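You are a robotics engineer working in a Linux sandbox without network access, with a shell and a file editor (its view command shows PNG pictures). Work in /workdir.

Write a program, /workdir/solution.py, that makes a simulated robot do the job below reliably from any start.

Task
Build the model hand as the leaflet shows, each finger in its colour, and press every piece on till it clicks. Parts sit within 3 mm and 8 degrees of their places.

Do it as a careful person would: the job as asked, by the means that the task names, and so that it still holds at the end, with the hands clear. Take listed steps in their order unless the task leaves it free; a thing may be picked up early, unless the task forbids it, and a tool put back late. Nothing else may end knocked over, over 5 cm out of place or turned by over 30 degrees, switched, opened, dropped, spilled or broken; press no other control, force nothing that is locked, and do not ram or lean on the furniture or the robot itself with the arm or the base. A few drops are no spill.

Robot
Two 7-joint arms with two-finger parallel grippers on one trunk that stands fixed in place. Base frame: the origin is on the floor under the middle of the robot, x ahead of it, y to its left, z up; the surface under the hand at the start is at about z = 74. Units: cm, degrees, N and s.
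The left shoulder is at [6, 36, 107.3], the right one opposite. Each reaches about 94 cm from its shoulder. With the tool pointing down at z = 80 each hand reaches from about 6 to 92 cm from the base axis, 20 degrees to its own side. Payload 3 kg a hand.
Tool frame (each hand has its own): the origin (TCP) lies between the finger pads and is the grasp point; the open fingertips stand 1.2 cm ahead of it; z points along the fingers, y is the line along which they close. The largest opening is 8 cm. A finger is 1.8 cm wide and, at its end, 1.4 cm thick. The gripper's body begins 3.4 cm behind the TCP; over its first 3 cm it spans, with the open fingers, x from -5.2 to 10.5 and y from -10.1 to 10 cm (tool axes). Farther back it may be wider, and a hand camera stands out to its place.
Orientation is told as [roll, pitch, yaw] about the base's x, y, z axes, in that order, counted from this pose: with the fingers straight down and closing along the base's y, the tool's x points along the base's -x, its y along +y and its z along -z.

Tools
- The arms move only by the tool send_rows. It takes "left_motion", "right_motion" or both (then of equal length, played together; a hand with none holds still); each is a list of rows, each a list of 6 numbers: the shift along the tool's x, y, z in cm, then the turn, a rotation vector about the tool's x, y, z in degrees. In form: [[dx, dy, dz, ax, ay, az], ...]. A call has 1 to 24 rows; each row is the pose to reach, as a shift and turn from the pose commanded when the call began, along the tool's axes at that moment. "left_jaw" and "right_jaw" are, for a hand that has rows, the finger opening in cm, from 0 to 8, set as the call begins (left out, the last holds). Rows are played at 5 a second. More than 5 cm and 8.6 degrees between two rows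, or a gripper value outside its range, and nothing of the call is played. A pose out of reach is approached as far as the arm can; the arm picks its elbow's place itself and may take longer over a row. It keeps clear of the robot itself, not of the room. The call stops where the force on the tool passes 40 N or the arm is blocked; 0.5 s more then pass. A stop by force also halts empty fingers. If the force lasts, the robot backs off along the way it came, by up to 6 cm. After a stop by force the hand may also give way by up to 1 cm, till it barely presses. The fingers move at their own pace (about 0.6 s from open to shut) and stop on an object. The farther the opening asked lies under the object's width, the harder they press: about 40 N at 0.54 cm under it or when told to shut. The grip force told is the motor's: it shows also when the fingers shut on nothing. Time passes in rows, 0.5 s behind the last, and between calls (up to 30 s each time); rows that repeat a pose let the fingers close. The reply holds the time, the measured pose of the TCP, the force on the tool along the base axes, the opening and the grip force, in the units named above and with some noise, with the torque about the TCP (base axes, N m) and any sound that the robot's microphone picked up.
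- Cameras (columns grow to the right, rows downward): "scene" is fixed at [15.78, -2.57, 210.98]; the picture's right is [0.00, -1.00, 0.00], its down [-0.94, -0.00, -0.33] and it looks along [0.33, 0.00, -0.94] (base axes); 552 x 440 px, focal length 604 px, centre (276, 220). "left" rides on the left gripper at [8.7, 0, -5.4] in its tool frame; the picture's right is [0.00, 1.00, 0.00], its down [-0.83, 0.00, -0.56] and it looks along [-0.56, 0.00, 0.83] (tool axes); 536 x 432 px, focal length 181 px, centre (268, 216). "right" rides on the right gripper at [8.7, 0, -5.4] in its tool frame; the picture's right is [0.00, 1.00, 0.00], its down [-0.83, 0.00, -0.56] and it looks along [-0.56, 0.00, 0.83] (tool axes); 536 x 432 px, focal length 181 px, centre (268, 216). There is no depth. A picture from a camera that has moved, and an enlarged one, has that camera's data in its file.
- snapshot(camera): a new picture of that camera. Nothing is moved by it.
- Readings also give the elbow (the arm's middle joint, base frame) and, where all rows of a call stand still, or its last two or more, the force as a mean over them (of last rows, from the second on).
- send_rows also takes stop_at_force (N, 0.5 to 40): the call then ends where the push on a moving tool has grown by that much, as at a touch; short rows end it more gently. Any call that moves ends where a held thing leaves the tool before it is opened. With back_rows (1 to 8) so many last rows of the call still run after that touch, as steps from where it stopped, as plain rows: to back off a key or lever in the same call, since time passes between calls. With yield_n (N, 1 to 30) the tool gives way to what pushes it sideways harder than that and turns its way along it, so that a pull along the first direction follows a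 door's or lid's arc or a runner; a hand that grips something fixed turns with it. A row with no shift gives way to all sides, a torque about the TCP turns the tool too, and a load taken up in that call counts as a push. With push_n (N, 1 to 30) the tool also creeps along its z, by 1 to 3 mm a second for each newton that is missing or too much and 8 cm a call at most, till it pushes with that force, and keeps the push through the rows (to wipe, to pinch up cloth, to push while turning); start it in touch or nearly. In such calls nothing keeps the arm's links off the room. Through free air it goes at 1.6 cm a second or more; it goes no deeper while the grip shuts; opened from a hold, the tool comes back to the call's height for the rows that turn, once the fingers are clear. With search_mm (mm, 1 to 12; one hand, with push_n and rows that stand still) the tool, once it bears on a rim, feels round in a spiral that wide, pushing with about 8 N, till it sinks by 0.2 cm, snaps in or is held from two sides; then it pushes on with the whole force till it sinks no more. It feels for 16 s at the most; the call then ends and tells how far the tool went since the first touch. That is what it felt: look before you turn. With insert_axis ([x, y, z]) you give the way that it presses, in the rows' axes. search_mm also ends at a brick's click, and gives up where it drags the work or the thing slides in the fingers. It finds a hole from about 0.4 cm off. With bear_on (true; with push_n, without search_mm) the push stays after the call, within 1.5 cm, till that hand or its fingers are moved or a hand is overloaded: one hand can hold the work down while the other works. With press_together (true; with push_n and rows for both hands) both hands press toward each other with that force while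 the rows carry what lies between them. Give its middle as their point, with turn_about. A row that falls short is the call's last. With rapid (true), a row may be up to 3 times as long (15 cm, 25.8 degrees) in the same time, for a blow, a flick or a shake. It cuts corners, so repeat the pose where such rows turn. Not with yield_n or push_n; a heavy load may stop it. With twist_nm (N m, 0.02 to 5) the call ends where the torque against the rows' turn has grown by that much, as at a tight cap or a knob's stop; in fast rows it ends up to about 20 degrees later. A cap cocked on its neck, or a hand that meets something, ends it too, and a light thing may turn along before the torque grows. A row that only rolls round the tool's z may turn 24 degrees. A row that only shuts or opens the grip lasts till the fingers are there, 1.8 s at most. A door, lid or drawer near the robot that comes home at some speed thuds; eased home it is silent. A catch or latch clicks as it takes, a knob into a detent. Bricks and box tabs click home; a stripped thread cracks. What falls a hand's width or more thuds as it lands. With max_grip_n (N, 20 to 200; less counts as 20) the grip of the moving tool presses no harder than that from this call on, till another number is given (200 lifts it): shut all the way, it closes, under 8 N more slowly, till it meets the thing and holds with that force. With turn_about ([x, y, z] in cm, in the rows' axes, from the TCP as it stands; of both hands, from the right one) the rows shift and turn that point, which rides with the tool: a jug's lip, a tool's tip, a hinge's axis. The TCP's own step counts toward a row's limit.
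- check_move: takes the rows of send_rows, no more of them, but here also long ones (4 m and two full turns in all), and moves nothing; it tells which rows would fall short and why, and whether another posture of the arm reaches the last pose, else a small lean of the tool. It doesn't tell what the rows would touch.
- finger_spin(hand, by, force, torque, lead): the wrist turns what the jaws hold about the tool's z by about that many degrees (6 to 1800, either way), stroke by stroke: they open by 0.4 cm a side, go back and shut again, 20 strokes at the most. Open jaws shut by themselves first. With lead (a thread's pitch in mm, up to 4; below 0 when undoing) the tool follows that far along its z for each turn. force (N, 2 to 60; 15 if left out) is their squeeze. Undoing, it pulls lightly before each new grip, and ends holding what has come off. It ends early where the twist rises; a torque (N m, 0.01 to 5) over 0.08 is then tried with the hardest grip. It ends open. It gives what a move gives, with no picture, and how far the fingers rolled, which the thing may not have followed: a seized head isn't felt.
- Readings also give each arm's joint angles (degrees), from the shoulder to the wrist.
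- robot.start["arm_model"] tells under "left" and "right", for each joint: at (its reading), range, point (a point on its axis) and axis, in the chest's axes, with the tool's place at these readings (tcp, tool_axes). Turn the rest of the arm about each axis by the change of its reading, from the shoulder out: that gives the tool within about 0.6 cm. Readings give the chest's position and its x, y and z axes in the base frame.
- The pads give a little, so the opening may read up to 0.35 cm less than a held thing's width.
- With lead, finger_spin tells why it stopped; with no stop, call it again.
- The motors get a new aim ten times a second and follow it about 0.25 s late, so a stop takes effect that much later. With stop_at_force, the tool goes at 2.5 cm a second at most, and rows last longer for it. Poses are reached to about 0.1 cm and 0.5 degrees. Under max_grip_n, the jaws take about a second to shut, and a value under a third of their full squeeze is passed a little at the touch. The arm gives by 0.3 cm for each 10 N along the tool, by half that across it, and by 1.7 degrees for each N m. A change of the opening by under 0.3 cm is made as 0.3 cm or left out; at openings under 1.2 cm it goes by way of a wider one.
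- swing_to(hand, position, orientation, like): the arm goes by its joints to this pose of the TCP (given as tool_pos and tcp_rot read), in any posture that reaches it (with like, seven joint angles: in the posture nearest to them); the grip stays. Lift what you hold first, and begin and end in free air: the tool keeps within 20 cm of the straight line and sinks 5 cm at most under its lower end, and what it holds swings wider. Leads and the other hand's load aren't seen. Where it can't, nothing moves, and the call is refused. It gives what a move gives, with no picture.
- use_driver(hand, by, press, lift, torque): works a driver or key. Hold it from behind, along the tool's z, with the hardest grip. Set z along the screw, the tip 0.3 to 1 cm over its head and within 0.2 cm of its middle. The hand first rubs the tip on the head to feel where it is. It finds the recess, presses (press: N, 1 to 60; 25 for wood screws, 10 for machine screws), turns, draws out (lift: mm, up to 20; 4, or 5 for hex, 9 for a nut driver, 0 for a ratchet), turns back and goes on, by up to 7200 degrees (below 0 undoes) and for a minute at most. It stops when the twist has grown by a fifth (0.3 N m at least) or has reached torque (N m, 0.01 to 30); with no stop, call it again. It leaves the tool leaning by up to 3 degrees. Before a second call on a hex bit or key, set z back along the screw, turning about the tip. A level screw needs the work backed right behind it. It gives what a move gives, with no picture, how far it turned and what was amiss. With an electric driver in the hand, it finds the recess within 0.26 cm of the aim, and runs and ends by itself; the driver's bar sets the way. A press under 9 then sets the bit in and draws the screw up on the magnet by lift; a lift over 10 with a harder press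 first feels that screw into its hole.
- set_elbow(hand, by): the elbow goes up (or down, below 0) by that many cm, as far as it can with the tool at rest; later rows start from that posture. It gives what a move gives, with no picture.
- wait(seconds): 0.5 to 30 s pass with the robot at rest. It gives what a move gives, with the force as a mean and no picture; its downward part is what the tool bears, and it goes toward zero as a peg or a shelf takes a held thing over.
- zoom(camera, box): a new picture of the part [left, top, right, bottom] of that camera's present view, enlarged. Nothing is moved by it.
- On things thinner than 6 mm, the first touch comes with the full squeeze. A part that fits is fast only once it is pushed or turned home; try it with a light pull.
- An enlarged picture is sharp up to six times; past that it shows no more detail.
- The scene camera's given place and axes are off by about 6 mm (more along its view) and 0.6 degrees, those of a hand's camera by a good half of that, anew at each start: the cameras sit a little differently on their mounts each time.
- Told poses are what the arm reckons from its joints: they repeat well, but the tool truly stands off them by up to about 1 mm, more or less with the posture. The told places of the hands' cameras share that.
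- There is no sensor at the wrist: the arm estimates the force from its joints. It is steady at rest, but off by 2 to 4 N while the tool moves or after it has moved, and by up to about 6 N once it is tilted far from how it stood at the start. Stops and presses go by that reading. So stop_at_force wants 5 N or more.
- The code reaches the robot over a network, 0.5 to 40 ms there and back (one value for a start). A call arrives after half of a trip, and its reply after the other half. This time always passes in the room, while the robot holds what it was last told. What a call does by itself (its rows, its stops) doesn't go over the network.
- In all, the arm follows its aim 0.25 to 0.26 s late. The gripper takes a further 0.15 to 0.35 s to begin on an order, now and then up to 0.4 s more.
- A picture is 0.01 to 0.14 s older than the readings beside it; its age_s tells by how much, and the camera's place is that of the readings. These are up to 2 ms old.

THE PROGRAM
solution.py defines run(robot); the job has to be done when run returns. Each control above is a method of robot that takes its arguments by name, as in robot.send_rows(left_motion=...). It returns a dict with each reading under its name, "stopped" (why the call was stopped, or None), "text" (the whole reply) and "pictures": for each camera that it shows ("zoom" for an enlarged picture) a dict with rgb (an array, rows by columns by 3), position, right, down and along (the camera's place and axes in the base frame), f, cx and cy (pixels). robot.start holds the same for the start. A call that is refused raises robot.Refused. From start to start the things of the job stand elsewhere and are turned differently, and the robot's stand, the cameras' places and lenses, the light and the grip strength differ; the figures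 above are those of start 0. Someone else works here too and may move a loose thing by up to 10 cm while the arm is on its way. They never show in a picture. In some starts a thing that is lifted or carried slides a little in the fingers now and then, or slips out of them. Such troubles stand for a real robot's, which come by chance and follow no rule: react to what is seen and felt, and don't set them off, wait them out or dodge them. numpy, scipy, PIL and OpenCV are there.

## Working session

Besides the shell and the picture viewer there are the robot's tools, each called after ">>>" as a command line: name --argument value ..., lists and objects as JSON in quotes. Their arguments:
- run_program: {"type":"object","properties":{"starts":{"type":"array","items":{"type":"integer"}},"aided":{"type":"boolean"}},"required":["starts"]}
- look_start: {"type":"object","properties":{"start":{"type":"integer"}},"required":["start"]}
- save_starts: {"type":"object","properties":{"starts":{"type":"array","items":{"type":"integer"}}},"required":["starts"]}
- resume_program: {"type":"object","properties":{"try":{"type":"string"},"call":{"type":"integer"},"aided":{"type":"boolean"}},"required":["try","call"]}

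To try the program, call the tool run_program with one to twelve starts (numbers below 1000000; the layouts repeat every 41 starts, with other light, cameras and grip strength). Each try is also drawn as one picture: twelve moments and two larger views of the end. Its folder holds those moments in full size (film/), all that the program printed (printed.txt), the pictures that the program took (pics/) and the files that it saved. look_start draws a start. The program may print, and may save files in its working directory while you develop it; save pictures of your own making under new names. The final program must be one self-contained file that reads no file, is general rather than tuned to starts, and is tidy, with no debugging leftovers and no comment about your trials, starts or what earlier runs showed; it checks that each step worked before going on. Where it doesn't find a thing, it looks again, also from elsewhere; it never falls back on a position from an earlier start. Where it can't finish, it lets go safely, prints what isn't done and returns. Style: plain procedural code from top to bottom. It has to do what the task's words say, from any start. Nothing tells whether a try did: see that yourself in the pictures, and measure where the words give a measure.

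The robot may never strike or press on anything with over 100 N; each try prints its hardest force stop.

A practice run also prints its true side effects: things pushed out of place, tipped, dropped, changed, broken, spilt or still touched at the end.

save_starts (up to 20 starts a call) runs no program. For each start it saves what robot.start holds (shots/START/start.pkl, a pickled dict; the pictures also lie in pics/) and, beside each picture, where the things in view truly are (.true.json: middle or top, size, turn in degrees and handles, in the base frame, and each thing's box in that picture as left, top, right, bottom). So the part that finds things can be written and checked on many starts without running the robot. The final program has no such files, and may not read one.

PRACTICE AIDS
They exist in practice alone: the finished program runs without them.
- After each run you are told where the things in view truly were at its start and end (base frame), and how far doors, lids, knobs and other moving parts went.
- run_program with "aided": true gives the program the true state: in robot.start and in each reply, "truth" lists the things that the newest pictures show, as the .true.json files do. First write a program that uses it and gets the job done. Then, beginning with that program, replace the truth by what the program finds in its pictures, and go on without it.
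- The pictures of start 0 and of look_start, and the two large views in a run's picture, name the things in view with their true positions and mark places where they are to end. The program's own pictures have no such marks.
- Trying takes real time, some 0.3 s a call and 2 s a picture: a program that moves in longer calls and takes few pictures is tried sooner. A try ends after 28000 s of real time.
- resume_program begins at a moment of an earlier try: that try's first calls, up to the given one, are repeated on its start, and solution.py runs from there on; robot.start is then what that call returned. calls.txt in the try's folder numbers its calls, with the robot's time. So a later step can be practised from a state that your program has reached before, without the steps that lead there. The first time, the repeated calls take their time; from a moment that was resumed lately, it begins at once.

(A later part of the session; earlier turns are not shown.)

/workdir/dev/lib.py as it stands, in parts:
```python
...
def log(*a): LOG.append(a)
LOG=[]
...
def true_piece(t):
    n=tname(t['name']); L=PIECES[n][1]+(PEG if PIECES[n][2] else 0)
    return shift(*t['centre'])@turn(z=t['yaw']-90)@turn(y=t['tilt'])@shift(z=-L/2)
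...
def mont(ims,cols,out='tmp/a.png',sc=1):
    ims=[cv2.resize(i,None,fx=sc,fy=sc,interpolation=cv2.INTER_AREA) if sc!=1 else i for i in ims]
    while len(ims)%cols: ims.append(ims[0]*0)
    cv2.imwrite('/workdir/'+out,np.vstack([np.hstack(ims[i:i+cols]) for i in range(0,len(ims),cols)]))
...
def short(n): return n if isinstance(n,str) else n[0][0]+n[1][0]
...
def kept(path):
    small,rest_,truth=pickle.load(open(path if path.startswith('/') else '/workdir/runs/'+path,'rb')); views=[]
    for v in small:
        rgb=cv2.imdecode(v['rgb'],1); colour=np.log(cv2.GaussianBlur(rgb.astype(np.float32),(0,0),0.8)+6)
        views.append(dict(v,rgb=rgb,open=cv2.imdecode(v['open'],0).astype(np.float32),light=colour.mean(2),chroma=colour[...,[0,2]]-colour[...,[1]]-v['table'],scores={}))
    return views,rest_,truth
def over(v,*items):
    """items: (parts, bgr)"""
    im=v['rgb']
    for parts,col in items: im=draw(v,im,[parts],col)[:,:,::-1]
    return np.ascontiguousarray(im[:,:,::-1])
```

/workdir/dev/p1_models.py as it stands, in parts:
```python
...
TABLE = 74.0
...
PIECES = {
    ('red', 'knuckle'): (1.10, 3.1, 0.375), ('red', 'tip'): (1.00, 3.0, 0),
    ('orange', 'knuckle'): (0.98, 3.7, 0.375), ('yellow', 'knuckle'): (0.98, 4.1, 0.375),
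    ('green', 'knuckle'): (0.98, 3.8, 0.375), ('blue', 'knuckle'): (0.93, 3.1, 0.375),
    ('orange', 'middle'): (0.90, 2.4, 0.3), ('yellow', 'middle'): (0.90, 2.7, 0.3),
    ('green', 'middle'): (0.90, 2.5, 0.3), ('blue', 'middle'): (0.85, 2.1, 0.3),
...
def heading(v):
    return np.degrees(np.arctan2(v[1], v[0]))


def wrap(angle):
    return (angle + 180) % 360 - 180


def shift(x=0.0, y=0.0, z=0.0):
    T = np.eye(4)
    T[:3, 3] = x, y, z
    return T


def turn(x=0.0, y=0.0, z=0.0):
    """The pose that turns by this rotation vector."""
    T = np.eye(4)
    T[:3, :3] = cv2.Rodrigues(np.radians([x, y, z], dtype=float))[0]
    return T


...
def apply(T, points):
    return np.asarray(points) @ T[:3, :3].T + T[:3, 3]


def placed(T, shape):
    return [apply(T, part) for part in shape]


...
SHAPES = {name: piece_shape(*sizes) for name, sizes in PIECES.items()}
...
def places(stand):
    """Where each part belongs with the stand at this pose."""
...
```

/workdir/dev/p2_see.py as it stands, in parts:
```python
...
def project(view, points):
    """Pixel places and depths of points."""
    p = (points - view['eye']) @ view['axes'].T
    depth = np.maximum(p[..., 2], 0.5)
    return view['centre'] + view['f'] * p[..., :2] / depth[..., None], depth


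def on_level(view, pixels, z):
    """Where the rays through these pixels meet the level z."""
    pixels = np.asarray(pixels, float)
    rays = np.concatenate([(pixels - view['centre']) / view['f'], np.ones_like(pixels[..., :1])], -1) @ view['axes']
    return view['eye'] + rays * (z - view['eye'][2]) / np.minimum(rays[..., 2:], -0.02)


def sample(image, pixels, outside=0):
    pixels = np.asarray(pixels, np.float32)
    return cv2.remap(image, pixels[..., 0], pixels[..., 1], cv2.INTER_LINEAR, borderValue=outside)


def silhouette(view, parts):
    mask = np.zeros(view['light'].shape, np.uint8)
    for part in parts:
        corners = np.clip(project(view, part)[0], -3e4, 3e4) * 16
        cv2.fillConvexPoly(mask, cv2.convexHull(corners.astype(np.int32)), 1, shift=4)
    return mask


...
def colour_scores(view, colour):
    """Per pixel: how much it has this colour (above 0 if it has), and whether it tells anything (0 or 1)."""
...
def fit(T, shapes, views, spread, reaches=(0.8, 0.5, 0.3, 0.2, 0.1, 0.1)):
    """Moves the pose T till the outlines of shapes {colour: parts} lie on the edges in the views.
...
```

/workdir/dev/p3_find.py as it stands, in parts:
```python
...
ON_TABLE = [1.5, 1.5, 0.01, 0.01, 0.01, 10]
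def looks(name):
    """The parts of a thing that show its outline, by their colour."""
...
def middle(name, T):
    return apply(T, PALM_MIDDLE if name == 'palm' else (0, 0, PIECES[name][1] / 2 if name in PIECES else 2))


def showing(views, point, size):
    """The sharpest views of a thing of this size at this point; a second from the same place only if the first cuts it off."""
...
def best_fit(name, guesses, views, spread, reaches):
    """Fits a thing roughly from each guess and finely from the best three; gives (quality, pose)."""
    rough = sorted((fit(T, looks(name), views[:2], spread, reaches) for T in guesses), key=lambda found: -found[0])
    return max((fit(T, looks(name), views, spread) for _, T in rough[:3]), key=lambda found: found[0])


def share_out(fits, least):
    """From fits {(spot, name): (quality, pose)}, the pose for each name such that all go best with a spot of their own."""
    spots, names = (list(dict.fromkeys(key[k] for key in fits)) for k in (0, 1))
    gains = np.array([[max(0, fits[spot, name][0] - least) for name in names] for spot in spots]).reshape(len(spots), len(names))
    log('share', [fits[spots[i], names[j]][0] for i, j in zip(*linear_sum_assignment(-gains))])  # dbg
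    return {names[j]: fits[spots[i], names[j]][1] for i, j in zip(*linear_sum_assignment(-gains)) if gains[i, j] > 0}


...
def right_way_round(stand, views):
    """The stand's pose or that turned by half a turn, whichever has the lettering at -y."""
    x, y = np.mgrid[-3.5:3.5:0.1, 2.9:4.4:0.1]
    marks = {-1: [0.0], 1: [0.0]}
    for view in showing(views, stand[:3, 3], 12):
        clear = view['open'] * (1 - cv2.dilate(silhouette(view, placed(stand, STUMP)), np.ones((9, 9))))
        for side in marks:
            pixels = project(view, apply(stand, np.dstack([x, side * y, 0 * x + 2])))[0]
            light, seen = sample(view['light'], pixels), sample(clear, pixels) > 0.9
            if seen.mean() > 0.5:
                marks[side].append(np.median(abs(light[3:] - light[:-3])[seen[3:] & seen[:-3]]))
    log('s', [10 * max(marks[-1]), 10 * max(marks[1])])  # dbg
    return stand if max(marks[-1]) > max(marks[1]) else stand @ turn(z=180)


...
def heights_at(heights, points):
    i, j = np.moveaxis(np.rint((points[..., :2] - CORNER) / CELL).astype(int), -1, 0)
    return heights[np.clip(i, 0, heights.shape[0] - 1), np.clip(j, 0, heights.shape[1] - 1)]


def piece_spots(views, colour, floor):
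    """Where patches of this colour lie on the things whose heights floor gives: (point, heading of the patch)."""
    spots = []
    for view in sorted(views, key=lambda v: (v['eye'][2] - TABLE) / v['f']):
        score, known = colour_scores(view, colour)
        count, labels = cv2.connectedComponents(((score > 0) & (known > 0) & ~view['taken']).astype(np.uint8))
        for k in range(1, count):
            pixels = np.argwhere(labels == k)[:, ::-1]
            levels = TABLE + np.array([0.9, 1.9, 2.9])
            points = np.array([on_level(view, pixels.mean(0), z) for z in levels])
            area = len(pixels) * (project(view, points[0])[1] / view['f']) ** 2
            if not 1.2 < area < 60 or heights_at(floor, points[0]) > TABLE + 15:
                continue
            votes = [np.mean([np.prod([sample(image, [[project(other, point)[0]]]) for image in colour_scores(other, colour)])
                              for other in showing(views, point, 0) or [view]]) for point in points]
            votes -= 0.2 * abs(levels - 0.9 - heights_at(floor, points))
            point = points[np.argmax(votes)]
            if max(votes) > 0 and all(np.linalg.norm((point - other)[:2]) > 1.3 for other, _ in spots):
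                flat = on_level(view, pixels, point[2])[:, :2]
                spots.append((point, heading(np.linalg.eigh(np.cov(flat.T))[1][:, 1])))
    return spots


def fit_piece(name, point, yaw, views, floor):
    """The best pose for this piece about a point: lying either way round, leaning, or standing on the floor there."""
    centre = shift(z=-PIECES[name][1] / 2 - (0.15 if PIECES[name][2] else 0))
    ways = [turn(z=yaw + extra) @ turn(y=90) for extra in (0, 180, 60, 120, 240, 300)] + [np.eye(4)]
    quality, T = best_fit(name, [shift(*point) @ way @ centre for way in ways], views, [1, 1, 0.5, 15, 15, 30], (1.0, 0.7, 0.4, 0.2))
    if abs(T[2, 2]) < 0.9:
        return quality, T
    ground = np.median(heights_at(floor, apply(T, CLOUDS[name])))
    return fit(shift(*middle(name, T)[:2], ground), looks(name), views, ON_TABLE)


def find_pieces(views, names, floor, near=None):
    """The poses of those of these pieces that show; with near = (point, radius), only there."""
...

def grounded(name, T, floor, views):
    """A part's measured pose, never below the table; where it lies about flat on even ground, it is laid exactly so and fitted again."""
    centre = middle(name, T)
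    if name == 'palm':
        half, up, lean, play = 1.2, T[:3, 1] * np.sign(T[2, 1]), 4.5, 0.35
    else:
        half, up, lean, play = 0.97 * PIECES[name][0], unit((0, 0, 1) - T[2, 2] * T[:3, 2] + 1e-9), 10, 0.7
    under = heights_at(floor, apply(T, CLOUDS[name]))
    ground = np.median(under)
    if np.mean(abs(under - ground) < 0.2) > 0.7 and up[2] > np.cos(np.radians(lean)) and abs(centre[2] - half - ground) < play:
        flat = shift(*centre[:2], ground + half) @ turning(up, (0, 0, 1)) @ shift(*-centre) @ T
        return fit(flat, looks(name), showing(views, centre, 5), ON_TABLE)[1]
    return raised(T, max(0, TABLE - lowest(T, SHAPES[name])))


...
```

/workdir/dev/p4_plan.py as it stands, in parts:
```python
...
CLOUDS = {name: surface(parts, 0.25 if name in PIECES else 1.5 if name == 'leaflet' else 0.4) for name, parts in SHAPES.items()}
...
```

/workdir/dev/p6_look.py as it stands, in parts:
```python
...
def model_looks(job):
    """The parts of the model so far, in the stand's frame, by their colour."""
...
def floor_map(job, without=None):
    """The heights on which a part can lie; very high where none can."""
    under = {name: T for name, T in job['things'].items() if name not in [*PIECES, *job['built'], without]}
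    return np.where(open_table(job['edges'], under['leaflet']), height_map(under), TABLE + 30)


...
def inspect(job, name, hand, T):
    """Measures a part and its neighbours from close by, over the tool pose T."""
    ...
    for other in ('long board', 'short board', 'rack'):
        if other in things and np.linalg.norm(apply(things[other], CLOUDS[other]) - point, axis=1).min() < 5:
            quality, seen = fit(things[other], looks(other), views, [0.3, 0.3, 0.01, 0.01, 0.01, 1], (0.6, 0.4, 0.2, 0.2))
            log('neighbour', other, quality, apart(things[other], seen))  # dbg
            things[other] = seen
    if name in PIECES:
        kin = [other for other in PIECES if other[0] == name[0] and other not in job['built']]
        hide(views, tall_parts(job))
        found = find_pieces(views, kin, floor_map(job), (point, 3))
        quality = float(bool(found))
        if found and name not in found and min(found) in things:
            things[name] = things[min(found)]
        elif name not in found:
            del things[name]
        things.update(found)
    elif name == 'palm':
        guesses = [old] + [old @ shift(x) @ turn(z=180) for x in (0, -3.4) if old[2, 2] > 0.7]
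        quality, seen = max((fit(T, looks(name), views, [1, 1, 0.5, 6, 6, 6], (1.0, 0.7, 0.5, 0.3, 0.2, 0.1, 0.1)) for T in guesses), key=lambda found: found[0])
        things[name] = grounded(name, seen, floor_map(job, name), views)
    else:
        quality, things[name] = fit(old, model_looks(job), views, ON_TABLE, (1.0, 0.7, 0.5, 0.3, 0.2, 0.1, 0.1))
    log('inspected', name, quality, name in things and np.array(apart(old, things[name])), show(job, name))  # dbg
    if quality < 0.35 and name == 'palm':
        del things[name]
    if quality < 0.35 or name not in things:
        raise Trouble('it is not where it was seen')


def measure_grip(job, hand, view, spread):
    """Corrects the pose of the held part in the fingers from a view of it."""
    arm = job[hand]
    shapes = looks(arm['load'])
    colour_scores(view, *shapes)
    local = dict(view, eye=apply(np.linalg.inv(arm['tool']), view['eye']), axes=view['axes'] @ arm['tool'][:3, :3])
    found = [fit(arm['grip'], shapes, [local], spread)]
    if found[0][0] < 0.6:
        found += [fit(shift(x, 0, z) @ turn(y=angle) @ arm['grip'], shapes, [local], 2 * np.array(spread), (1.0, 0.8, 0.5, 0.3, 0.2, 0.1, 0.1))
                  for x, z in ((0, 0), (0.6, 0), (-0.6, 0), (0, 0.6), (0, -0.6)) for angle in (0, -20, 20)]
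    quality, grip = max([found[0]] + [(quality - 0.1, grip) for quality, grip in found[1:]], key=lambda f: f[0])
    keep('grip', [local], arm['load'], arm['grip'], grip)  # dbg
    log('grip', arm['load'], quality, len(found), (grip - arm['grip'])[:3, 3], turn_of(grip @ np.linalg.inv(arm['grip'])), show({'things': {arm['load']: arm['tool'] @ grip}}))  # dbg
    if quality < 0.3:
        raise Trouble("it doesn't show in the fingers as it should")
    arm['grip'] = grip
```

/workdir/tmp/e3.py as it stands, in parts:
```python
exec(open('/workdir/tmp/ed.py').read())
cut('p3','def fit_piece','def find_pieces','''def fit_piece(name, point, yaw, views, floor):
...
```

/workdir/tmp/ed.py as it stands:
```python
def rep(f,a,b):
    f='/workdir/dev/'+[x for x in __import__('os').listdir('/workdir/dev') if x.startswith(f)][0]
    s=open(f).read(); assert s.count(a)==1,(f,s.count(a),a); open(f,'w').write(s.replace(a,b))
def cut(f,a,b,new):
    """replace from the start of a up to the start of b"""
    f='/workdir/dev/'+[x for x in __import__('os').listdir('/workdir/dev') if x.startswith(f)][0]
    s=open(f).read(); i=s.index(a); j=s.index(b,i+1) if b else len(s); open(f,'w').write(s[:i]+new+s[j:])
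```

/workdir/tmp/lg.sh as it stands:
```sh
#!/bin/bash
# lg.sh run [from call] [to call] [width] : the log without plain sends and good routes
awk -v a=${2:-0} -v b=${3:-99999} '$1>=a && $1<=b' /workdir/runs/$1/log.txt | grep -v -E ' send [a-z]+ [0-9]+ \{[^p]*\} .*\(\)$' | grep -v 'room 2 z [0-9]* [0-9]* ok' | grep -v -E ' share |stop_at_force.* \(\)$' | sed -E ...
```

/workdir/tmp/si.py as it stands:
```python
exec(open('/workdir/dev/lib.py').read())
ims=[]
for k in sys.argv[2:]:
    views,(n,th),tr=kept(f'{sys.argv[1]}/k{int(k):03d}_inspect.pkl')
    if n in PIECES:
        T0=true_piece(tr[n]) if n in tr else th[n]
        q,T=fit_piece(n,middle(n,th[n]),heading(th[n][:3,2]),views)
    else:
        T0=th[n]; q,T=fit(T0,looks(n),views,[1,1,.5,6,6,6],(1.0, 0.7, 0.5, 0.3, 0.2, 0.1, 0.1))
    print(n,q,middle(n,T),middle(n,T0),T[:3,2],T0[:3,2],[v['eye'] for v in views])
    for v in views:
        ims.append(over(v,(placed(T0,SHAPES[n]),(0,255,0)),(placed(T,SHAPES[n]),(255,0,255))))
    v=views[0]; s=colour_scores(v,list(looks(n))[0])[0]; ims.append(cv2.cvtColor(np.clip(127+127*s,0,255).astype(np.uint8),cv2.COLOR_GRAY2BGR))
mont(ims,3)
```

```bash
cd /workdir && cat > tmp/e4.py <<'EOF'
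exec(open('/workdir/tmp/ed.py').read())
rep('p6',"""        quality = float(bool(found))
""","""        if name not in found and any(seen[2, 2] > 0.9 for seen in found.values()):
            # From above, a standing middle joint looks like a tip.
            found = find_pieces(views, [name], floor_map(job), (point, 3)) or found
        quality = float(bool(found))
""")
rep('p6',"""        quality, things[name] = fit(old, model_looks(job), views, ON_TABLE, (1.0, 0.7, 0.5, 0.3, 0.2, 0.1, 0.1))
""","""        quality, seen = fit(old, model_looks(job), views, ON_TABLE, (1.0, 0.7, 0.5, 0.3, 0.2, 0.1, 0.1))
        things[name] = right_way_round(seen, views)
""")
rep('p3',"marks = {-1: [0.0], 1: [0.0]}","marks = {-1: [], 1: []}")
rep('p3',"""    log('s', [10 * max(marks[-1]), 10 * max(marks[1])])  # dbg
    return stand if max(marks[-1]) > max(marks[1]) else stand @ turn(z=180)
""","""    front, back = (max(marks[side], default=0.03) for side in (-1, 1))
    log('s', [10 * front, 10 * back])  # dbg
    return stand if front >= back else stand @ turn(z=180)
""")
rep('p6',"""        found += [fit(shift(x, 0, z) @ turn(y=angle) @ arm['grip'], shapes, [local], 2 * np.array(spread), (1.0, 0.8, 0.5, 0.3, 0.2, 0.1, 0.1))
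                  for x, z in ((0, 0), (0.6, 0), (-0.6, 0), (0, 0.6), (0, -0.6)) for angle in (0, -20, 20)]
""","""        shapes = {'any': SHAPES['palm']} if arm['load'] == 'palm' else shapes
        found += [fit(shift(x, 0, z) @ turn(y=angle) @ arm['grip'], shapes, [local], 2 * np.array(spread), (1.0, 0.8, 0.5, 0.3, 0.2, 0.1, 0.1))
                  for x, z in ((0, 0), (0.6, 0), (-0.6, 0), (0, 0.6), (0, -0.6)) for angle in (0, -20, 20)]
""")
EOF
python tmp/e4.py; sed -i 's/heading(th\[n\]\[:3,2\]),views)/heading(th[n][:3,2]),views,height_map({k:T for k,T in th.items() if k in ("long board","short board","rack")}))/' tmp/si.py;  bash tmp/lg.sh 038_start238 100 275 330 | grep -v -E ' (route|swing|swung) ' | sed -E 's/surveyed.*(\(r[kt] [^)]*\)).*(\(r[kt] [^)]*\)).*/surveyed \1 \2/' | cut -c1-200 | head -70; ls runs/038_start238/k[12]*; python tmp/si.py 038_start238 161 199 207
```

```text
100 t143 r176 STEP 14
126 t161 r213 surveyed {near:26.75 left:63.00 right:-57.00} ((leaflet [87. 12. 77.8] 0 0) (long board [71.61 27.44 77.8 ] 79 0) (short board [64.06 -25.07 77.8 ] 88 0) (rack [81.71 -20.17 77.8 ] 90 0)
126 t161 r213 TROUBLE (red knuckle) it doesn't show on the table
126 t161 r213 do_step:1711
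150 t188 r259 surveyed {near:26.75 left:63.00 right:-57.00} ((leaflet [86.5 12. 77.8] 0 0) (long board [71.52 27.3 77.8 ] 79 0) (short board [64.01 -24.93 77.8 ] 88 0) (rack [81.65 -19.85 77.8 ] 90 0)
150 t188 r259 plan (red knuckle) 268.88 (left (172 -24) 3.60)
158 t206 r283 inspected (red knuckle) 1.00 [0.88 170.36] ((rk [77.19 1.09 74.97] -88 90 err [-3.11 0.19 -0.03] 82.00 89))
158 t206 r284 plan (red knuckle) 66.45 (left (2 20) 3.57)
166 t220 r298 picked (red knuckle) 0.04 2.93 2.17
168 t223 r301 TROUBLE (red knuckle) the fingers shut without it
168 t223 r301 pick:1453 < fetch:1503 < add_part:1689 < do_step:1715
192 t243 r352 surveyed {near:26.75 left:63.00 right:-57.00} ((leaflet [86.5 12. 77.8] 0 0) (long board [71.55 27.37 77.8 ] 79 0) (short board [64.03 -24.91 77.8 ] 88 0) (rack [81.45 -19.97 77.8 ] 90 0
192 t243 r355 plan (red knuckle) 67.10 (right (2 20) 3.57)
199 t262 r371 inspected (red knuckle) 1.00 [0.44 170.24] ((rk [80.64 0.94 74.97] 82 90 err [0.24 -0.06 -0.13] 82.00 89))
199 t262 r372 plan (red knuckle) 216.35 (left (172 -35) 3.57)
207 t273 r384 inspected (red knuckle) 0.00 False ()
207 t273 r384 TROUBLE (red knuckle) it is not where it was seen
207 t273 r384 inspect:1414 < fetch:1496 < add_part:1689 < do_step:1715
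229 t288 r422 surveyed {near:26.75 left:63.00 right:-57.00} ((leaflet [86.5 12. 77.8] 0 0) (long board [71.6 27.49 77.8 ] 79 0) (short board [64.07 -25.01 77.8 ] 88 0) (rack [81.68 -20.15 77.8 ] 90 0)
229 t288 r422 plan (red knuckle) 216.82 (right (172 -35) 3.60)
235 t301 r434 inspected (red knuckle) 0.00 False ()
235 t301 r434 TROUBLE (red knuckle) it is not where it was seen
235 t301 r434 inspect:1414 < fetch:1496 < add_part:1689 < do_step:1715
262 t327 r483 surveyed {near:26.75 left:63.00 right:-57.00} ((leaflet [86.5 12. 77.8] 0 0) (long board [71.55 27.3 77.8 ] 79 0) (short board [64. -24.93 77.8 ] 88 0) (rack [81.63 -19.87 77.8 ] 90 0) (
262 t327 r483 plan (red knuckle) 295.46 (left (-8 20) 3.60)
270 t346 r497 inspected (red knuckle) 1.00 [0.15 1.4 ] ((rk [80.36 1. 75.06] 82 90 err [-0.04 -0. -0.04] 82.00 89))
270 t346 r497 plan (red knuckle) 230.06 (left (-8 20) 3.60)
runs/038_start238/k126_survey.pkl
runs/038_start238/k150_survey.pkl
runs/038_start238/k158_inspect.pkl
runs/038_start238/k192_survey.pkl
runs/038_start238/k199_inspect.pkl
runs/038_start238/k207_inspect.pkl
runs/038_start238/k229_survey.pkl
runs/038_start238/k235_inspect.pkl
runs/038_start238/k262_survey.pkl
runs/038_start238/k270_inspect.pkl
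runs/038_start238/k299_inspect.pklTraceback (most recent call last):
  File "/workdir/tmp/si.py", line 4, in <module>
    views,(n,th),tr=kept(f'{sys.argv[1]}/k{int(k):03d}_inspect.pkl')
                    ~~~~^^^^^^^^^^^^^^^^^^^^^^^^^^^^^^^^^^^^^^^^^^^^
  File "<string>", line 67, in kept
FileNotFoundError: [Errno 2] No such file or directory: '/workdir/runs/038_start238/k161_inspect.pkl'
```

```bash
cd /workdir && python tmp/si.py 038_start238 158 207 235; python - <<'EOF'
import cv2
im=cv2.imread('/workdir/tmp/a.png'); cv2.imwrite('/workdir/tmp/a.png',cv2.resize(im,None,fx=0.75,fy=0.75,interpolation=cv2.INTER_AREA))
EOF
```

```text
('red', 'knuckle') 0.7692833414251036 [79.68  1.07 74.81] [79.9   0.96 74.99] [ 0.99 -0.13 -0.05] [ 0.99 -0.14  0.02] [array([85.97, -3.81, 92.36]), array([86.71,  1.15, 89.64])]
('red', 'knuckle') 0.7664547833546161 [79.75  1.08 74.81] [80.    1.06 75.09] [ 0.99 -0.13 -0.02] [ 0.99 -0.14  0.02] [array([84.23, -3.51, 93.62]), array([84.92,  1.42, 90.48])]
('red', 'knuckle') 0.7717058878123421 [79.93  1.04 74.86] [80.    1.06 75.09] [ 0.99 -0.14 -0.  ] [ 0.99 -0.14  0.02] [array([84.03, -3.68, 93.85]), array([84.64,  1.36, 91.03])]
```

View /workdir/tmp/a.png

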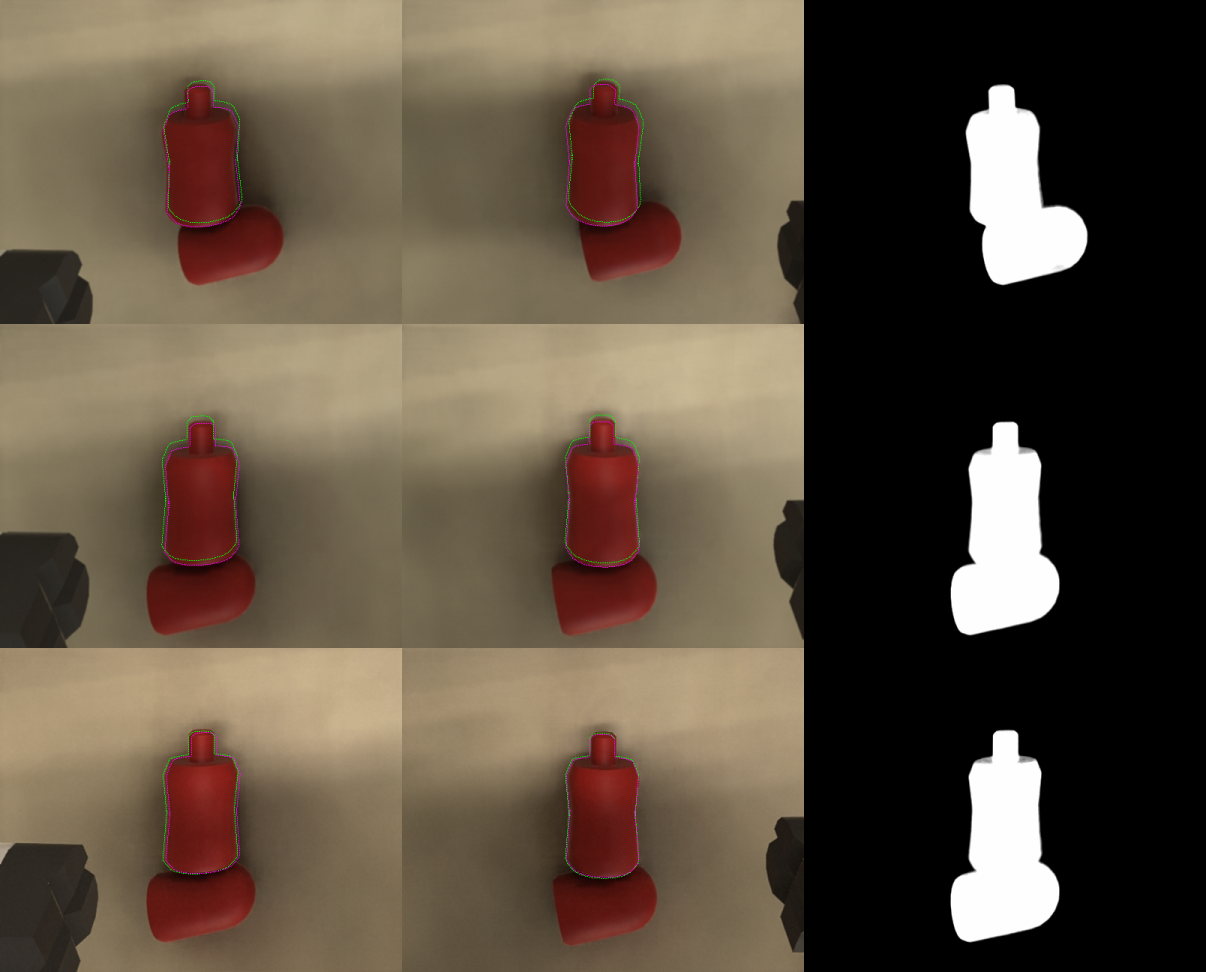

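```bash
cd /workdir && cat > tmp/e5.py <<'EOF'
exec(open('/workdir/tmp/ed.py').read())
cut('p3','def piece_spots','def fit_piece','''def main_axis(points):
    return np.linalg.eigh(np.cov(points.T))[1][:, -1]


def patches(views, colour, floor):
    """The patches of this colour on the things whose heights floor gives, each as points on a level."""
    found = []
    for view in sorted(views, key=lambda v: (v['eye'][2] - TABLE) / v['f']):
        score, known = colour_scores(view, colour)
        count, labels = cv2.connectedComponents(((score > 0) & (known > 0) & ~view['taken']).astype(np.uint8))
        for k in range(1, count):
            pixels = np.argwhere(labels == k)[:, ::-1]
            levels = TABLE + np.array([0.9, 1.9, 2.9])
            points = np.array([on_level(view, pixels.mean(0), z) for z in levels])
            area = len(pixels) * (project(view, points[0])[1] / view['f']) ** 2
            if len(pixels) < 6 or not 1.2 < area < 60 or heights_at(floor, points[0]) > TABLE + 15:
                continue
            votes = [np.mean([np.prod([sample(image, [[project(other, point)[0]]]) for image in colour_scores(other, colour)])
                              for other in showing(views, point, 0) or [view]]) for point in points]
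            votes -= 0.2 * abs(levels - 0.9 - heights_at(floor, points))
            patch = on_level(view, pixels, levels[np.argmax(votes)])
            if max(votes) > 0 and all(np.linalg.norm((patch.mean(0) - other.mean(0))[:2]) > 1.3 for other in found):
                found.append(patch)
    return found


''')
cut('p3','def fit_piece','def grounded','''def fit_piece(name, patch, views, floor):
    """The best pose for this piece on a patch: lying either way round, leaning, or standing on the floor there."""
    centre = shift(z=-PIECES[name][1] / 2 - (0.15 if PIECES[name][2] else 0))
    ways = [turn(z=heading(main_axis(patch)) + extra) @ turn(y=90) for extra in (0, 180, 60, 120, 240, 300)] + [np.eye(4)]
    quality, T = best_fit(name, [shift(*patch.mean(0)) @ way @ centre for way in ways], views, [1, 1, 0.5, 15, 15, 30], (1.0, 0.7, 0.4, 0.2))
    if abs(T[2, 2]) < 0.9:
        return quality, T
    ground = np.median(heights_at(floor, apply(T, CLOUDS[name])))
    return fit(shift(*middle(name, T)[:2], ground), looks(name), views, ON_TABLE)


def fit_patch(names, patch, views, floor):
    """For each piece its best fit to a patch or, as this may be of two that touch, to one of its halves."""
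    fits = {name: fit_piece(name, patch, views, floor) for name in names}
    if max(quality for quality, _ in fits.values()) < 0.75:
        for name, half in itertools.product(names, np.array_split(patch[np.argsort(patch @ main_axis(patch))], 2)):
            fits[name] = max(fits[name], fit_piece(name, half, views, floor), key=lambda found: found[0])
    return fits


def find_pieces(views, names, floor, near=None):
    """The poses of those of these pieces that show; with near, only round that point."""
    found = {}
    for colour in dict.fromkeys(name[0] for name in names):
        left, count = [name for name in names if name[0] == colour], None
        for view in views:
            view['taken'] = np.zeros(view['light'].shape, bool)
        while left and len(found) != count:
            fits, count = {}, len(found)
            for spot, patch in enumerate(patches(views, colour, floor)):
                seen = showing(views, patch.mean(0), 5)
                if seen and (near is None or np.linalg.norm((patch.mean(0) - near)[:2]) < 3):
                    fits.update({(spot, name): best for name, best in fit_patch(left, patch, seen, floor).items()})
            for name, T in share_out(fits, 0.45).items():
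                if all(np.linalg.norm(middle(name, T) - middle(*other)) > 1.3 for other in found.items()):
                    found[name] = grounded(name, T, floor, views)
                    left.remove(name)
                    for view in views:
                        view['taken'] |= ndimage.binary_dilation(silhouette(view, placed(T, SHAPES[name])), iterations=3)
    return found


''')
rep('p6',"find_pieces(views, kin, floor_map(job), (point, 3))","find_pieces(views, kin, floor_map(job), point)")
rep('p6',"find_pieces(views, [name], floor_map(job), (point, 3))","find_pieces(views, [name], floor_map(job), point)")
EOF
python tmp/e5.py; cat tmp/sv.sh tmp/sv.py tmp/svd.py; ls -t tmp/*.txt | head
```

```text
#!/bin/bash
export OMP_NUM_THREADS=1 OPENBLAS_NUM_THREADS=1
ls /workdir/runs/0{2[7-9],3[0-9],4[0-9],5[0-9],6[0-9]}*/k*_survey.pkl 2>/dev/null | grep -v -E '036_start118/k(4|5)' | xargs -P 2 -n 6 python /workdir/tmp/sv.py 2>&1 | sed -E 's/ +/ /g; s/\[ /[/g' | sort > /workdir/tmp/$1
"""sv.py [k-files]: the finders on stored surveys"""
exec(open('/workdir/dev/lib.py').read())
import re
def load(f):
    d=os.path.dirname(f); k=int(re.search(r'k(\d+)_',os.path.basename(f)).group(1))
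    ts=[t for t in glob.glob(d+'/t[0-9]*.pkl') if int(os.path.basename(t)[1:-4])<k]
    views,_,truth=kept(f)
    if ts:
        job=pickle.load(open(max(ts,key=lambda t:int(os.path.basename(t)[1:-4])),'rb'))[0]
        job['things']={n:T for n,T in job['things'].items() if n=='stand'}
    else:
        L=int(d.split('start')[1])%41; job={'things':{},'built':[],'edges':pickle.load(open(f'/workdir/scenes/{L}.pkl','rb'))['edges']}
        job['edges']['near']=max(21,job['edges']['near'])
    return job,views,truth
if __name__=='__main__':
  for f in sys.argv[1:]:
    job,views,truth=load(f); t0=time.time()
    try: find_all(job,views,[views[1],views[7]])
    except Trouble as e: print(f,e); continue
    r=report(job['things'],{t['name']:t for n,t in truth.items() if n not in job['built']})
    print(f[14:-11],'%.0fs'%(time.time()-t0),r,flush=True)
import sys,re
def rd(f):
    o={}
    for l in open(f):
        k=l.split()[0]; parts=l.strip().split(' ',2)[2].split(' | ') if len(l.split())>2 else []
        keep=[]
        for p in parts:
            if p.startswith(('stand','palm')):
                v=[float(x) for x in re.findall(r'-?\d+\.?\d*',p)]
                if max(map(abs,v[:2]))<0.6 and abs(v[2 if p.startswith('stand') else 3])<3: continue
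            keep.append(re.sub(r"[(),']",'',p))
        o[k]=' | '.join(keep)
    return o
a,b=rd(sys.argv[1]),rd(sys.argv[2])
for k in b:
    if a.get(k) or b[k]: print(k,'\n   A',a.get(k),'\n   B',b[k]) if a.get(k)!=b[k] else print(k,'= ',b[k])
tmp/m0.txt
tmp/m1.txt
tmp/mg1.txt
tmp/mg0.txt
tmp/o5.txt
tmp/a2.txt
tmp/a1.txt
tmp/sv1.txt
tmp/sv0.txt
tmp/o4.txt
```

```bash
cd /workdir && timeout 570 bash tmp/sv.sh sv2.txt; python tmp/svd.py tmp/sv1.txt tmp/sv2.txt | cut -c1-220 | head -90
```

```text
027_start4/k154 =  MISSING palm | red knuckle [-0.02 -0.06 -0.12] a170 t84/86 | yellow knuckle [-0.17 -0.04 0.06] a11 t100/90
027_start4/k188 =  MISSING palm | red knuckle [-0. -0.02 -0.12] a171 t85/86
028_start0/k067 =  blue tip [-0.04 -0.43 0.15] a14 t103/93
028_start36/k109 
   A MISSING palm | blue knuckle [0.61 -0.23 -0.06] a154 t69/86 
   B MISSING palm | blue knuckle [0.61 -0.21 0.03] a150 t66/86
029_start42/k228 =  red knuckle [-0.06 -0.02 -0.03] a176 t89/89
029_start42/k387 
   A  
   B yellow tip [-0.01 0.07 0.12] a12 t102/92
029_start42/k536 =  MISSING blue knuckle
029_start42/k560 =  MISSING blue knuckle
029_start42/k584 =  MISSING blue knuckle
029_start42/k608 =  MISSING blue knuckle
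030_start50/k025 =  green middle [0.23 -0.18 0.04] a16 t79/82
030_start52/k025 =  red knuckle [-0.07 0.06 -0.03] a180 t89/90
030_start54/k025 =  palm [-0.06 -0.11 0.12] yaw 179.7 tilt 1.0/0 | green knuckle [0.01 -0.16 -0.05] a179 t90/89
030_start57/k025 
   A orange knuckle [0.27 -0.06 -0.05] a179 t89/89 | green knuckle [0.33 -0.07 0.27] a11 t100/90 | green tip [0.23 -0.03 0.01] a179 t89/90 
   B orange knuckle [0.27 -0.06 -0.05] a179 t89/89 | green knuckle [0.32 -0.07 0.26] a10 t100/90 | green tip [0.23 -0.03 0.01] a179 t89/90
030_start61/k025 =  yellow middle [0.36 -0.14 0.08] a12 t100/89
030_start62/k027 =  orange tip [-0.01 -0.13 0.1 ] a10 t101/92
030_start63/k025 =  green knuckle [-0.01 0.07 -0.05] a180 t89/90
031_start64/k025 =  red tip [-0.07 -0.02 0.07] a177 t90/92 | green knuckle [-0.01 -0.4 0.08] a24 t109/110
031_start74/k025 
   A red knuckle [-2.93 -0.74 0.74] a78 t64/89 | red tip [2.88 0.51 0.07] a106 t90/90 
   B 
031_start75/k025 =  blue tip [-0.1 -0. 0.06] a180 t90/90
031_start78/k025 =  green knuckle [0.21 0.12 -0.05] a178 t89/89
031_start79/k025 =  orange knuckle [0.07 -0.03 0.05] a180 t90/90
032_start80/k025 =  blue middle [-0.21 -0.02 -0.08] a177 t89/88 | blue tip [0.01 -0.13 0.06] a180 t90/90
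032_start81/k025 =  yellow middle [-0.33 -0.1 -0.03] a177 t90/89
033_start82/k455 =  orange middle [0.04 0.03 -0.03] a178 t89/88
034_start95/k025 =  green knuckle [-0.14 0.09 -0.05] a179 t90/89
035_start91/k025 =  green middle [0.31 0.05 0.05] a16 t79/82
036_start118/k071 
   A orange middle [-0.6 0.55 -0.03] a178 t89/89 | green middle [-0.56 0.59 0.24] a155 t68/89 | blue knuckle [0.67 0.36 0.69] a84 t16/86 
   B orange middle [-0.6 0.55 -0.03] a178 t89/89 | green middle [-0.51 0.42 0.03] a154 t67/89
036_start118/k299 
   A blue knuckle [0.47 0.44 0.15] a135 t126/86 
   B yellow tip [-0.19 0.22 0.16] a17 t107/92 | blue knuckle [-0.12 0.23 0. ] a37 t58/86
036_start118/k355 
   A MISSING yellow knuckle 
   B MISSING yellow knuckle | yellow tip [-0.21 0.22 0.13] a12 t104/92
036_start118/k382 
   A yellow tip [-0.17 0.15 0.16] a16 t107/92 | green tip [0.04 0.13 0.58] a77 t22/92 
   B yellow tip [-0.17 0.15 0.16] a16 t107/92
037_start112/k025 
   A None 
   B blue middle [0.27 -0.17 0.83] a62 t28/89
037_start112/k468 
   A None 
   B yellow tip [0.27 -0.17 0.14] a14 t106/92 | blue middle [0.3 -0.17 -0.08] a180 t89/90
037_start159/k372 
   A None 
   B yellow tip [0.14 -0.21 0.13] a12 t104/92 | blue knuckle [0.16 -0.27 0. ] a179 t89/89
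037_start159/k477 
   A None 
   B yellow tip [0.06 -0.2 0.15] a16 t106/92
037_start159/k673 
   A None 
   B blue middle [-0.01 -0.11 -0.08] a173 t89/88
037_start96/k025 
   A None 
   B palm [-0.6 -0.28 0.84] yaw -0.7 tilt 98.0/90 | yellow tip [-0.48 0.06 0.12] a12 t102/92
037_start96/k243 
   A None 
   B orange tip [-0.34 0.01 0.12] a12 t103/92 | yellow tip [-0.46 0.03 0.12] a11 t102/92
037_start96/k513 
   A None 
   B yellow tip [-0.51 0.09 0.1 ] a10 t100/92
038_start223/k025 
   A None 
   B orange tip [-0.18 -0.11 0.04] a20 t126/130
038_start223/k373 
   A None 
   B orange tip [-0.26 -0.08 0.21] a21 t126/130
038_start227/k025 
   A None 
   B green knuckle [-0.33 0.16 -0.05] a180 t90/90
038_start227/k424 
   A None 
   B yellow middle [-0.18 0.05 -0.03] a178 t90/89
038_start228/k025 
   A None 
   B red tip [-0.18 0.04 0.07] a177 t90/92 | green knuckle [-0.13 -0.18 0.11] a23 t110/110
038_start228/k1022 
   A None 
   B blue tip [-0.27 -0.02 0.06] a179 t90/90
038_start228/k140 
```

```bash
cd /workdir && python tmp/svd.py tmp/sv1.txt tmp/sv2.txt | grep -v 'A None' | sed -n '/038_start228.k140/,$p' | cut -c1-200 | paste - - | sed -E 's/\s+/ /g' | head -40; cat > tmp/iv.py <<'EOF'
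"""the inspect logic on stored close views of pieces"""
exec(open('/workdir/dev/lib.py').read())
files=sorted(glob.glob('/workdir/runs/%s_*/k*_inspect.pkl'%(sys.argv[2] if len(sys.argv)>2 else '03[3-9]')))[int(sys.argv[1])::2]
for f in files:
    views,(n,th),tr=kept(f)
    if n not in PIECES: continue
    built=[k for k in ['palm',*PIECES] if k in th and np.allclose(th[k],places(th['stand'])[k])]
    job={'things':dict(th),'built':built,'edges':{'near':15,'left':70,'right':-70}}
    close_views=lambda *a: views
    keep=show=lambda *a:None
    p=middle(n,th[n]); t0=time.time()
    try: inspect(job,n,None,None); ok=''
    except Trouble as e: ok='TROUBLE'
    out=[]
    for k,t in tr.items():
        if k in PIECES and k[0]==n[0] and k not in built and np.linalg.norm(np.array(t['centre'])-p)<3.5:
            if k not in job['things']: out.append(short(k)+' missing'); continue
            T=job['things'][k]; T0=true_piece(t); e=middle(k,T)-middle(k,T0); a=np.degrees(np.arccos(np.clip(T[:3,2]@T0[:3,2],-1,1)))
            if np.linalg.norm(e)>0.45 or a>10: out.append('%s %s a%.0f tilt %d'%(short(k),e,a,t['tilt']))
    print(f.split('runs/')[1][:17],short(n),'%.1fs'%(time.time()-t0),ok,'BAD' if out or ok else '',*out,flush=True)
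EOF
export OMP_NUM_THREADS=1; (timeout 550 python tmp/iv.py 0 > tmp/i0.txt &) ; timeout 550 python tmp/iv.py 1 > tmp/i1.txt; sleep 8; cat tmp/i0.txt tmp/i1.txt | wc -l; sort tmp/i0.txt tmp/i1.txt | grep BAD
```

```text
038_start228/k140 B MISSING palm | red tip [-0.19 0.03 0.07] a177 t90/92 | yellow knuckle [-0.82 -0.31 1.47] a13 t101/90 | green knuckle [-0.21 -0.03 0.16] a23 t113/110 | blue knuckle [-0.42 0.01 0.18] a14 t103/89 |
038_start228/k195 B red tip [-0.18 -0.01 0.07] a177 t90/92 | yellow tip [-0.16 -0.11 0.13] a13 t103/92 | green knuckle [-0.05 -0.14 0.21] a17 t116/110
038_start228/k239 B red tip [-0.21 0.03 0.07] a178 t90/92 | yellow tip [-0.13 -0.09 0.12] a12 t102/92 | green knuckle [-0.13 -0.18 0.12] a22 t111/110 | green tip [-0.16 -0.09 0.16] a22 t111/92
038_start228/k408 B orange knuckle [-0.13 0.07 -0.05] a179 t89/89 | yellow knuckle [-0.82 -0.28 1.36] a6 t95/90 | green knuckle [-0.19 -0.02 0.16] a23 t113/110 | blue knuckle [-0.39 -0.01 0.2 ] a16 t105/89 | blue mi
038_start228/k488 B yellow knuckle [-0.3 -0.01 -0.05] a180 t90/90 | yellow tip [-0.14 -0.09 0.1 ] a10 t100/92 | green knuckle [-0.07 -0.25 0.23] a17 t117/110 | blue middle [-0.26 -0.35 0.65] a89 t0/89
038_start228/k742 B yellow tip [-0.15 -0.04 0.14] a14 t105/92 | green tip [-0.14 -0.1 0.16] a22 t111/92
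038_start228/k823 B blue middle [-0.39 -0.03 -0.02] a15 t101/88
038_start236/k188 B palm [-1.33 0.3 0.21] yaw -177.7 tilt 22.1/0
038_start238/k126 B MISSING palm
038_start242/k025 B green knuckle [-0.16 -0.17 -0.05] a178 t90/89
311
033_start82/k463_ om 0.3s  BAD om [-0.01  0.77 -0.01] a178 tilt 88
033_start82/k487_ om 0.3s  BAD om [ 0.7  -0.62 -0.03] a180 tilt 90
034_start95/k276_ gk 0.5s  BAD gk [-0.54  0.6  -0.04] a179 tilt 89
034_start95/k352_ om 0.1s TROUBLE BAD
035_start91/k470_ gm 0.3s  BAD gm [0.09 0.23 0.03] a25 tilt 82
036_start118/k161 rk 0.3s  BAD rk [ 0.52  0.5  -0.03] a175 tilt 89
036_start118/k269 yk 0.0s TROUBLE BAD
037_start112/k476 bm 0.2s  BAD bm [-0.73 -0.55 -0.08] a180 tilt 90
037_start159/k133 rk 0.2s  BAD rk [ 0.69  0.47 -0.03] a175 tilt 89
037_start159/k378 bk 0.3s  BAD bk [ 0.01 -0.88  0.01] a179 tilt 89
037_start159/k681 bm 0.2s  BAD bm [-0.61  0.52 -0.06] a173 tilt 88
037_start96/k488_ ym 0.0s TROUBLE BAD
038_start223/k346 om 0.1s TROUBLE BAD
038_start223/k559 ot 0.2s  BAD ot [-0.22 -0.04 -0.19] a42 tilt 130
038_start227/k237 gk 0.4s  BAD gk [-0.88  0.12 -0.05] a180 tilt 90
038_start227/k431 ym 0.2s  BAD ym [-0.21  0.79 -0.02] a178 tilt 89
038_start228/k102 bt 0.1s  BAD bt [-0.13  0.03  0.06] a180 tilt 90
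038_start228/k330 rt 0.2s  BAD rt [-0.11  0.01  0.07] a178 tilt 92
038_start228/k349 rt 0.1s  BAD rt [-0.09  0.01  0.07] a180 tilt 90
038_start228/k383 ok 0.0s TROUBLE BAD
038_start228/k416 ok 0.3s  BAD ok [ 0.26  0.72 -0.04] a179 tilt 89
038_start228/k494 yk 0.4s  BAD yk [ 0.73  0.13 -0.05] a179 tilt 90
038_start228/k528 gk 0.3s  BAD gk [0.14 0.04 0.06] a22 tilt 110
038_start228/k999 bt 0.0s TROUBLE BAD
038_start242/k259 gk 0.4s  BAD gk [ 0.58 -0.35 -0.04] a178 tilt 89
```

```bash
cd /workdir && cat > tmp/ip.py <<'EOF'
"""the inspect logic on stored close views of the palm"""
exec(open('/workdir/dev/lib.py').read())
files=sorted(glob.glob('/workdir/runs/0[2-9][0-9]_*/k*_inspect.pkl'))
ims=[]
for f in files:
    try: views,(n,th),tr=kept(f)
    except Exception: continue
    if n!='palm' or n not in tr: continue
    job={'things':dict(th),'built':[],'edges':{'near':15,'left':70,'right':-70}}
    close_views=lambda *a: views
    keep=show=lambda *a:None
    t0=time.time(); LOG.clear()
    try: inspect(job,n,None,None); ok=''
    except Trouble as e: print(f,'TROUBLE'); continue
    T=job['things'][n]; t=tr[n]
    print(f.split('runs/')[1][:17],'%.1fs q %.2f'%(time.time()-t0,LOG[-1][2]),apply(T,(-1.7,0,4.75))-t['centre'],'yaw %.0f tilt %.0f/%d'%(wrap(heading(T[:,0])-t['yaw']),np.degrees(np.arccos(min(1,T[2,2]))),t['tilt']),flush=True)
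    if any(a in f for a in sys.argv[1:]): ims+=[over(v,(placed(th[n],SHAPES[n]),(0,255,0)),(placed(T,SHAPES[n]),(255,0,255))) for v in views]+[cv2.cvtColor(np.clip(127+40*colour_scores(views[0],'grey')[0],0,255).astype(np.uint8),cv2.COLOR_GRAY2BGR)]
if ims: mont(ims,3,sc=0.8)
EOF
python tmp/ip.py 236/k196
```

```text
027_start4/k065_i 0.1s q 0.89 [ 0.03 -0.04 -0.  ] yaw 0 tilt 90/90
028_start0/k098_i 0.1s q 0.90 [-0.07 -0.02  0.  ] yaw -0 tilt 90/90
028_start0/k112_i 0.1s q 0.84 [-0.16  0.04 -0.  ] yaw 0 tilt 90/90
028_start12/k056_ 0.1s q 0.80 [-0.11  0.05  0.11] yaw 0 tilt 85/86
028_start12/k070_ 0.1s q 0.86 [-0.1  0.1 -0. ] yaw -0 tilt 90/90
028_start36/k054_ 0.1s q 0.80 [-0.03  0.    0.09] yaw 0 tilt 1/0
028_start36/k078_ 0.1s q 0.83 [0.07 0.03 0.09] yaw -0 tilt 1/0
029_start42/k058_ 0.1s q 0.87 [-0.05  0.11 -0.  ] yaw 1 tilt 90/90
029_start42/k105_ 0.1s q 0.87 [-0.13 -0.02 -0.  ] yaw 1 tilt 90/90
033_start82/k055_ 0.1s q 0.90 [-0.04  0.04  0.  ] yaw -0 tilt 90/90
033_start82/k074_ 0.1s q 0.85 [-0.06  0.02 -0.  ] yaw 0 tilt 90/90
034_start95/k054_ 0.2s q 0.81 [-0.12 -0.01  0.07] yaw 0 tilt 0/0
034_start95/k079_ 0.1s q 0.96 [-0.15 -0.02  0.09] yaw -0 tilt 1/0
035_start91/k053_ 0.1s q 0.78 [ 0.02  0.02 -0.  ] yaw 0 tilt 90/90
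035_start91/k069_ 0.1s q 0.83 [ 0.04  0.01 -0.  ] yaw 0 tilt 90/90
036_start118/k077 0.1s q 0.78 [ 0.06 -0.05  0.08] yaw -0 tilt 1/0
036_start118/k101 0.1s q 0.95 [-0.1   0.03  0.08] yaw -1 tilt 0/0
037_start112/k055 0.1s q 0.76 [-0.09 -0.13  0.01] yaw 0 tilt 13/13
037_start159/k053 0.1s q 0.74 [-0.01 -0.05  0.1 ] yaw 0 tilt 1/0
037_start159/k079 0.1s q 0.87 [-0.08  0.02  0.06] yaw 0 tilt 0/0
037_start96/k056_ 0.1s q 0.84 [-0.08  0.05  0.  ] yaw 0 tilt 90/90
038_start223/k053 0.1s q 0.90 [-0.08  0.02 -0.07] yaw 0 tilt 1/0
038_start227/k056 0.2s q 0.68 [-0.02  0.17  0.17] yaw 0 tilt 2/0
038_start228/k055 0.1s q 0.74 [-0.02  0.04 -0.  ] yaw 0 tilt 90/90
038_start228/k070 0.1s q 0.79 [-0.    0.03 -0.  ] yaw 1 tilt 90/90
038_start228/k148 0.1s q 0.79 [-0.15 -0.04  0.07] yaw -0 tilt 0/0
038_start228/k203 0.1s q 0.86 [-0.01 -0.    0.1 ] yaw -0 tilt 1/0
038_start228/k247 0.1s q 0.68 [-0.05 -0.08 -0.  ] yaw 1 tilt 90/90
038_start236/k055 0.1s q 0.82 [-0.1  -0.03 -0.4 ] yaw 0 tilt 90/93
038_start236/k071 0.1s q 0.88 [-0.1   0.14 -0.  ] yaw 1 tilt 90/90
038_start236/k196 0.2s q 0.52 [-0.98  0.33  0.71] yaw -0 tilt 16/0
038_start236/k235 0.1s q 0.72 [-0.05 -0.1   0.07] yaw -1 tilt 1/0
038_start238/k056 0.1s q 0.88 [ 0.03  0.02 -0.  ] yaw 0 tilt 90/90
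038_start242/k053 0.1s q 0.93 [-0.18  0.1   0.08] yaw 0 tilt 1/0
```

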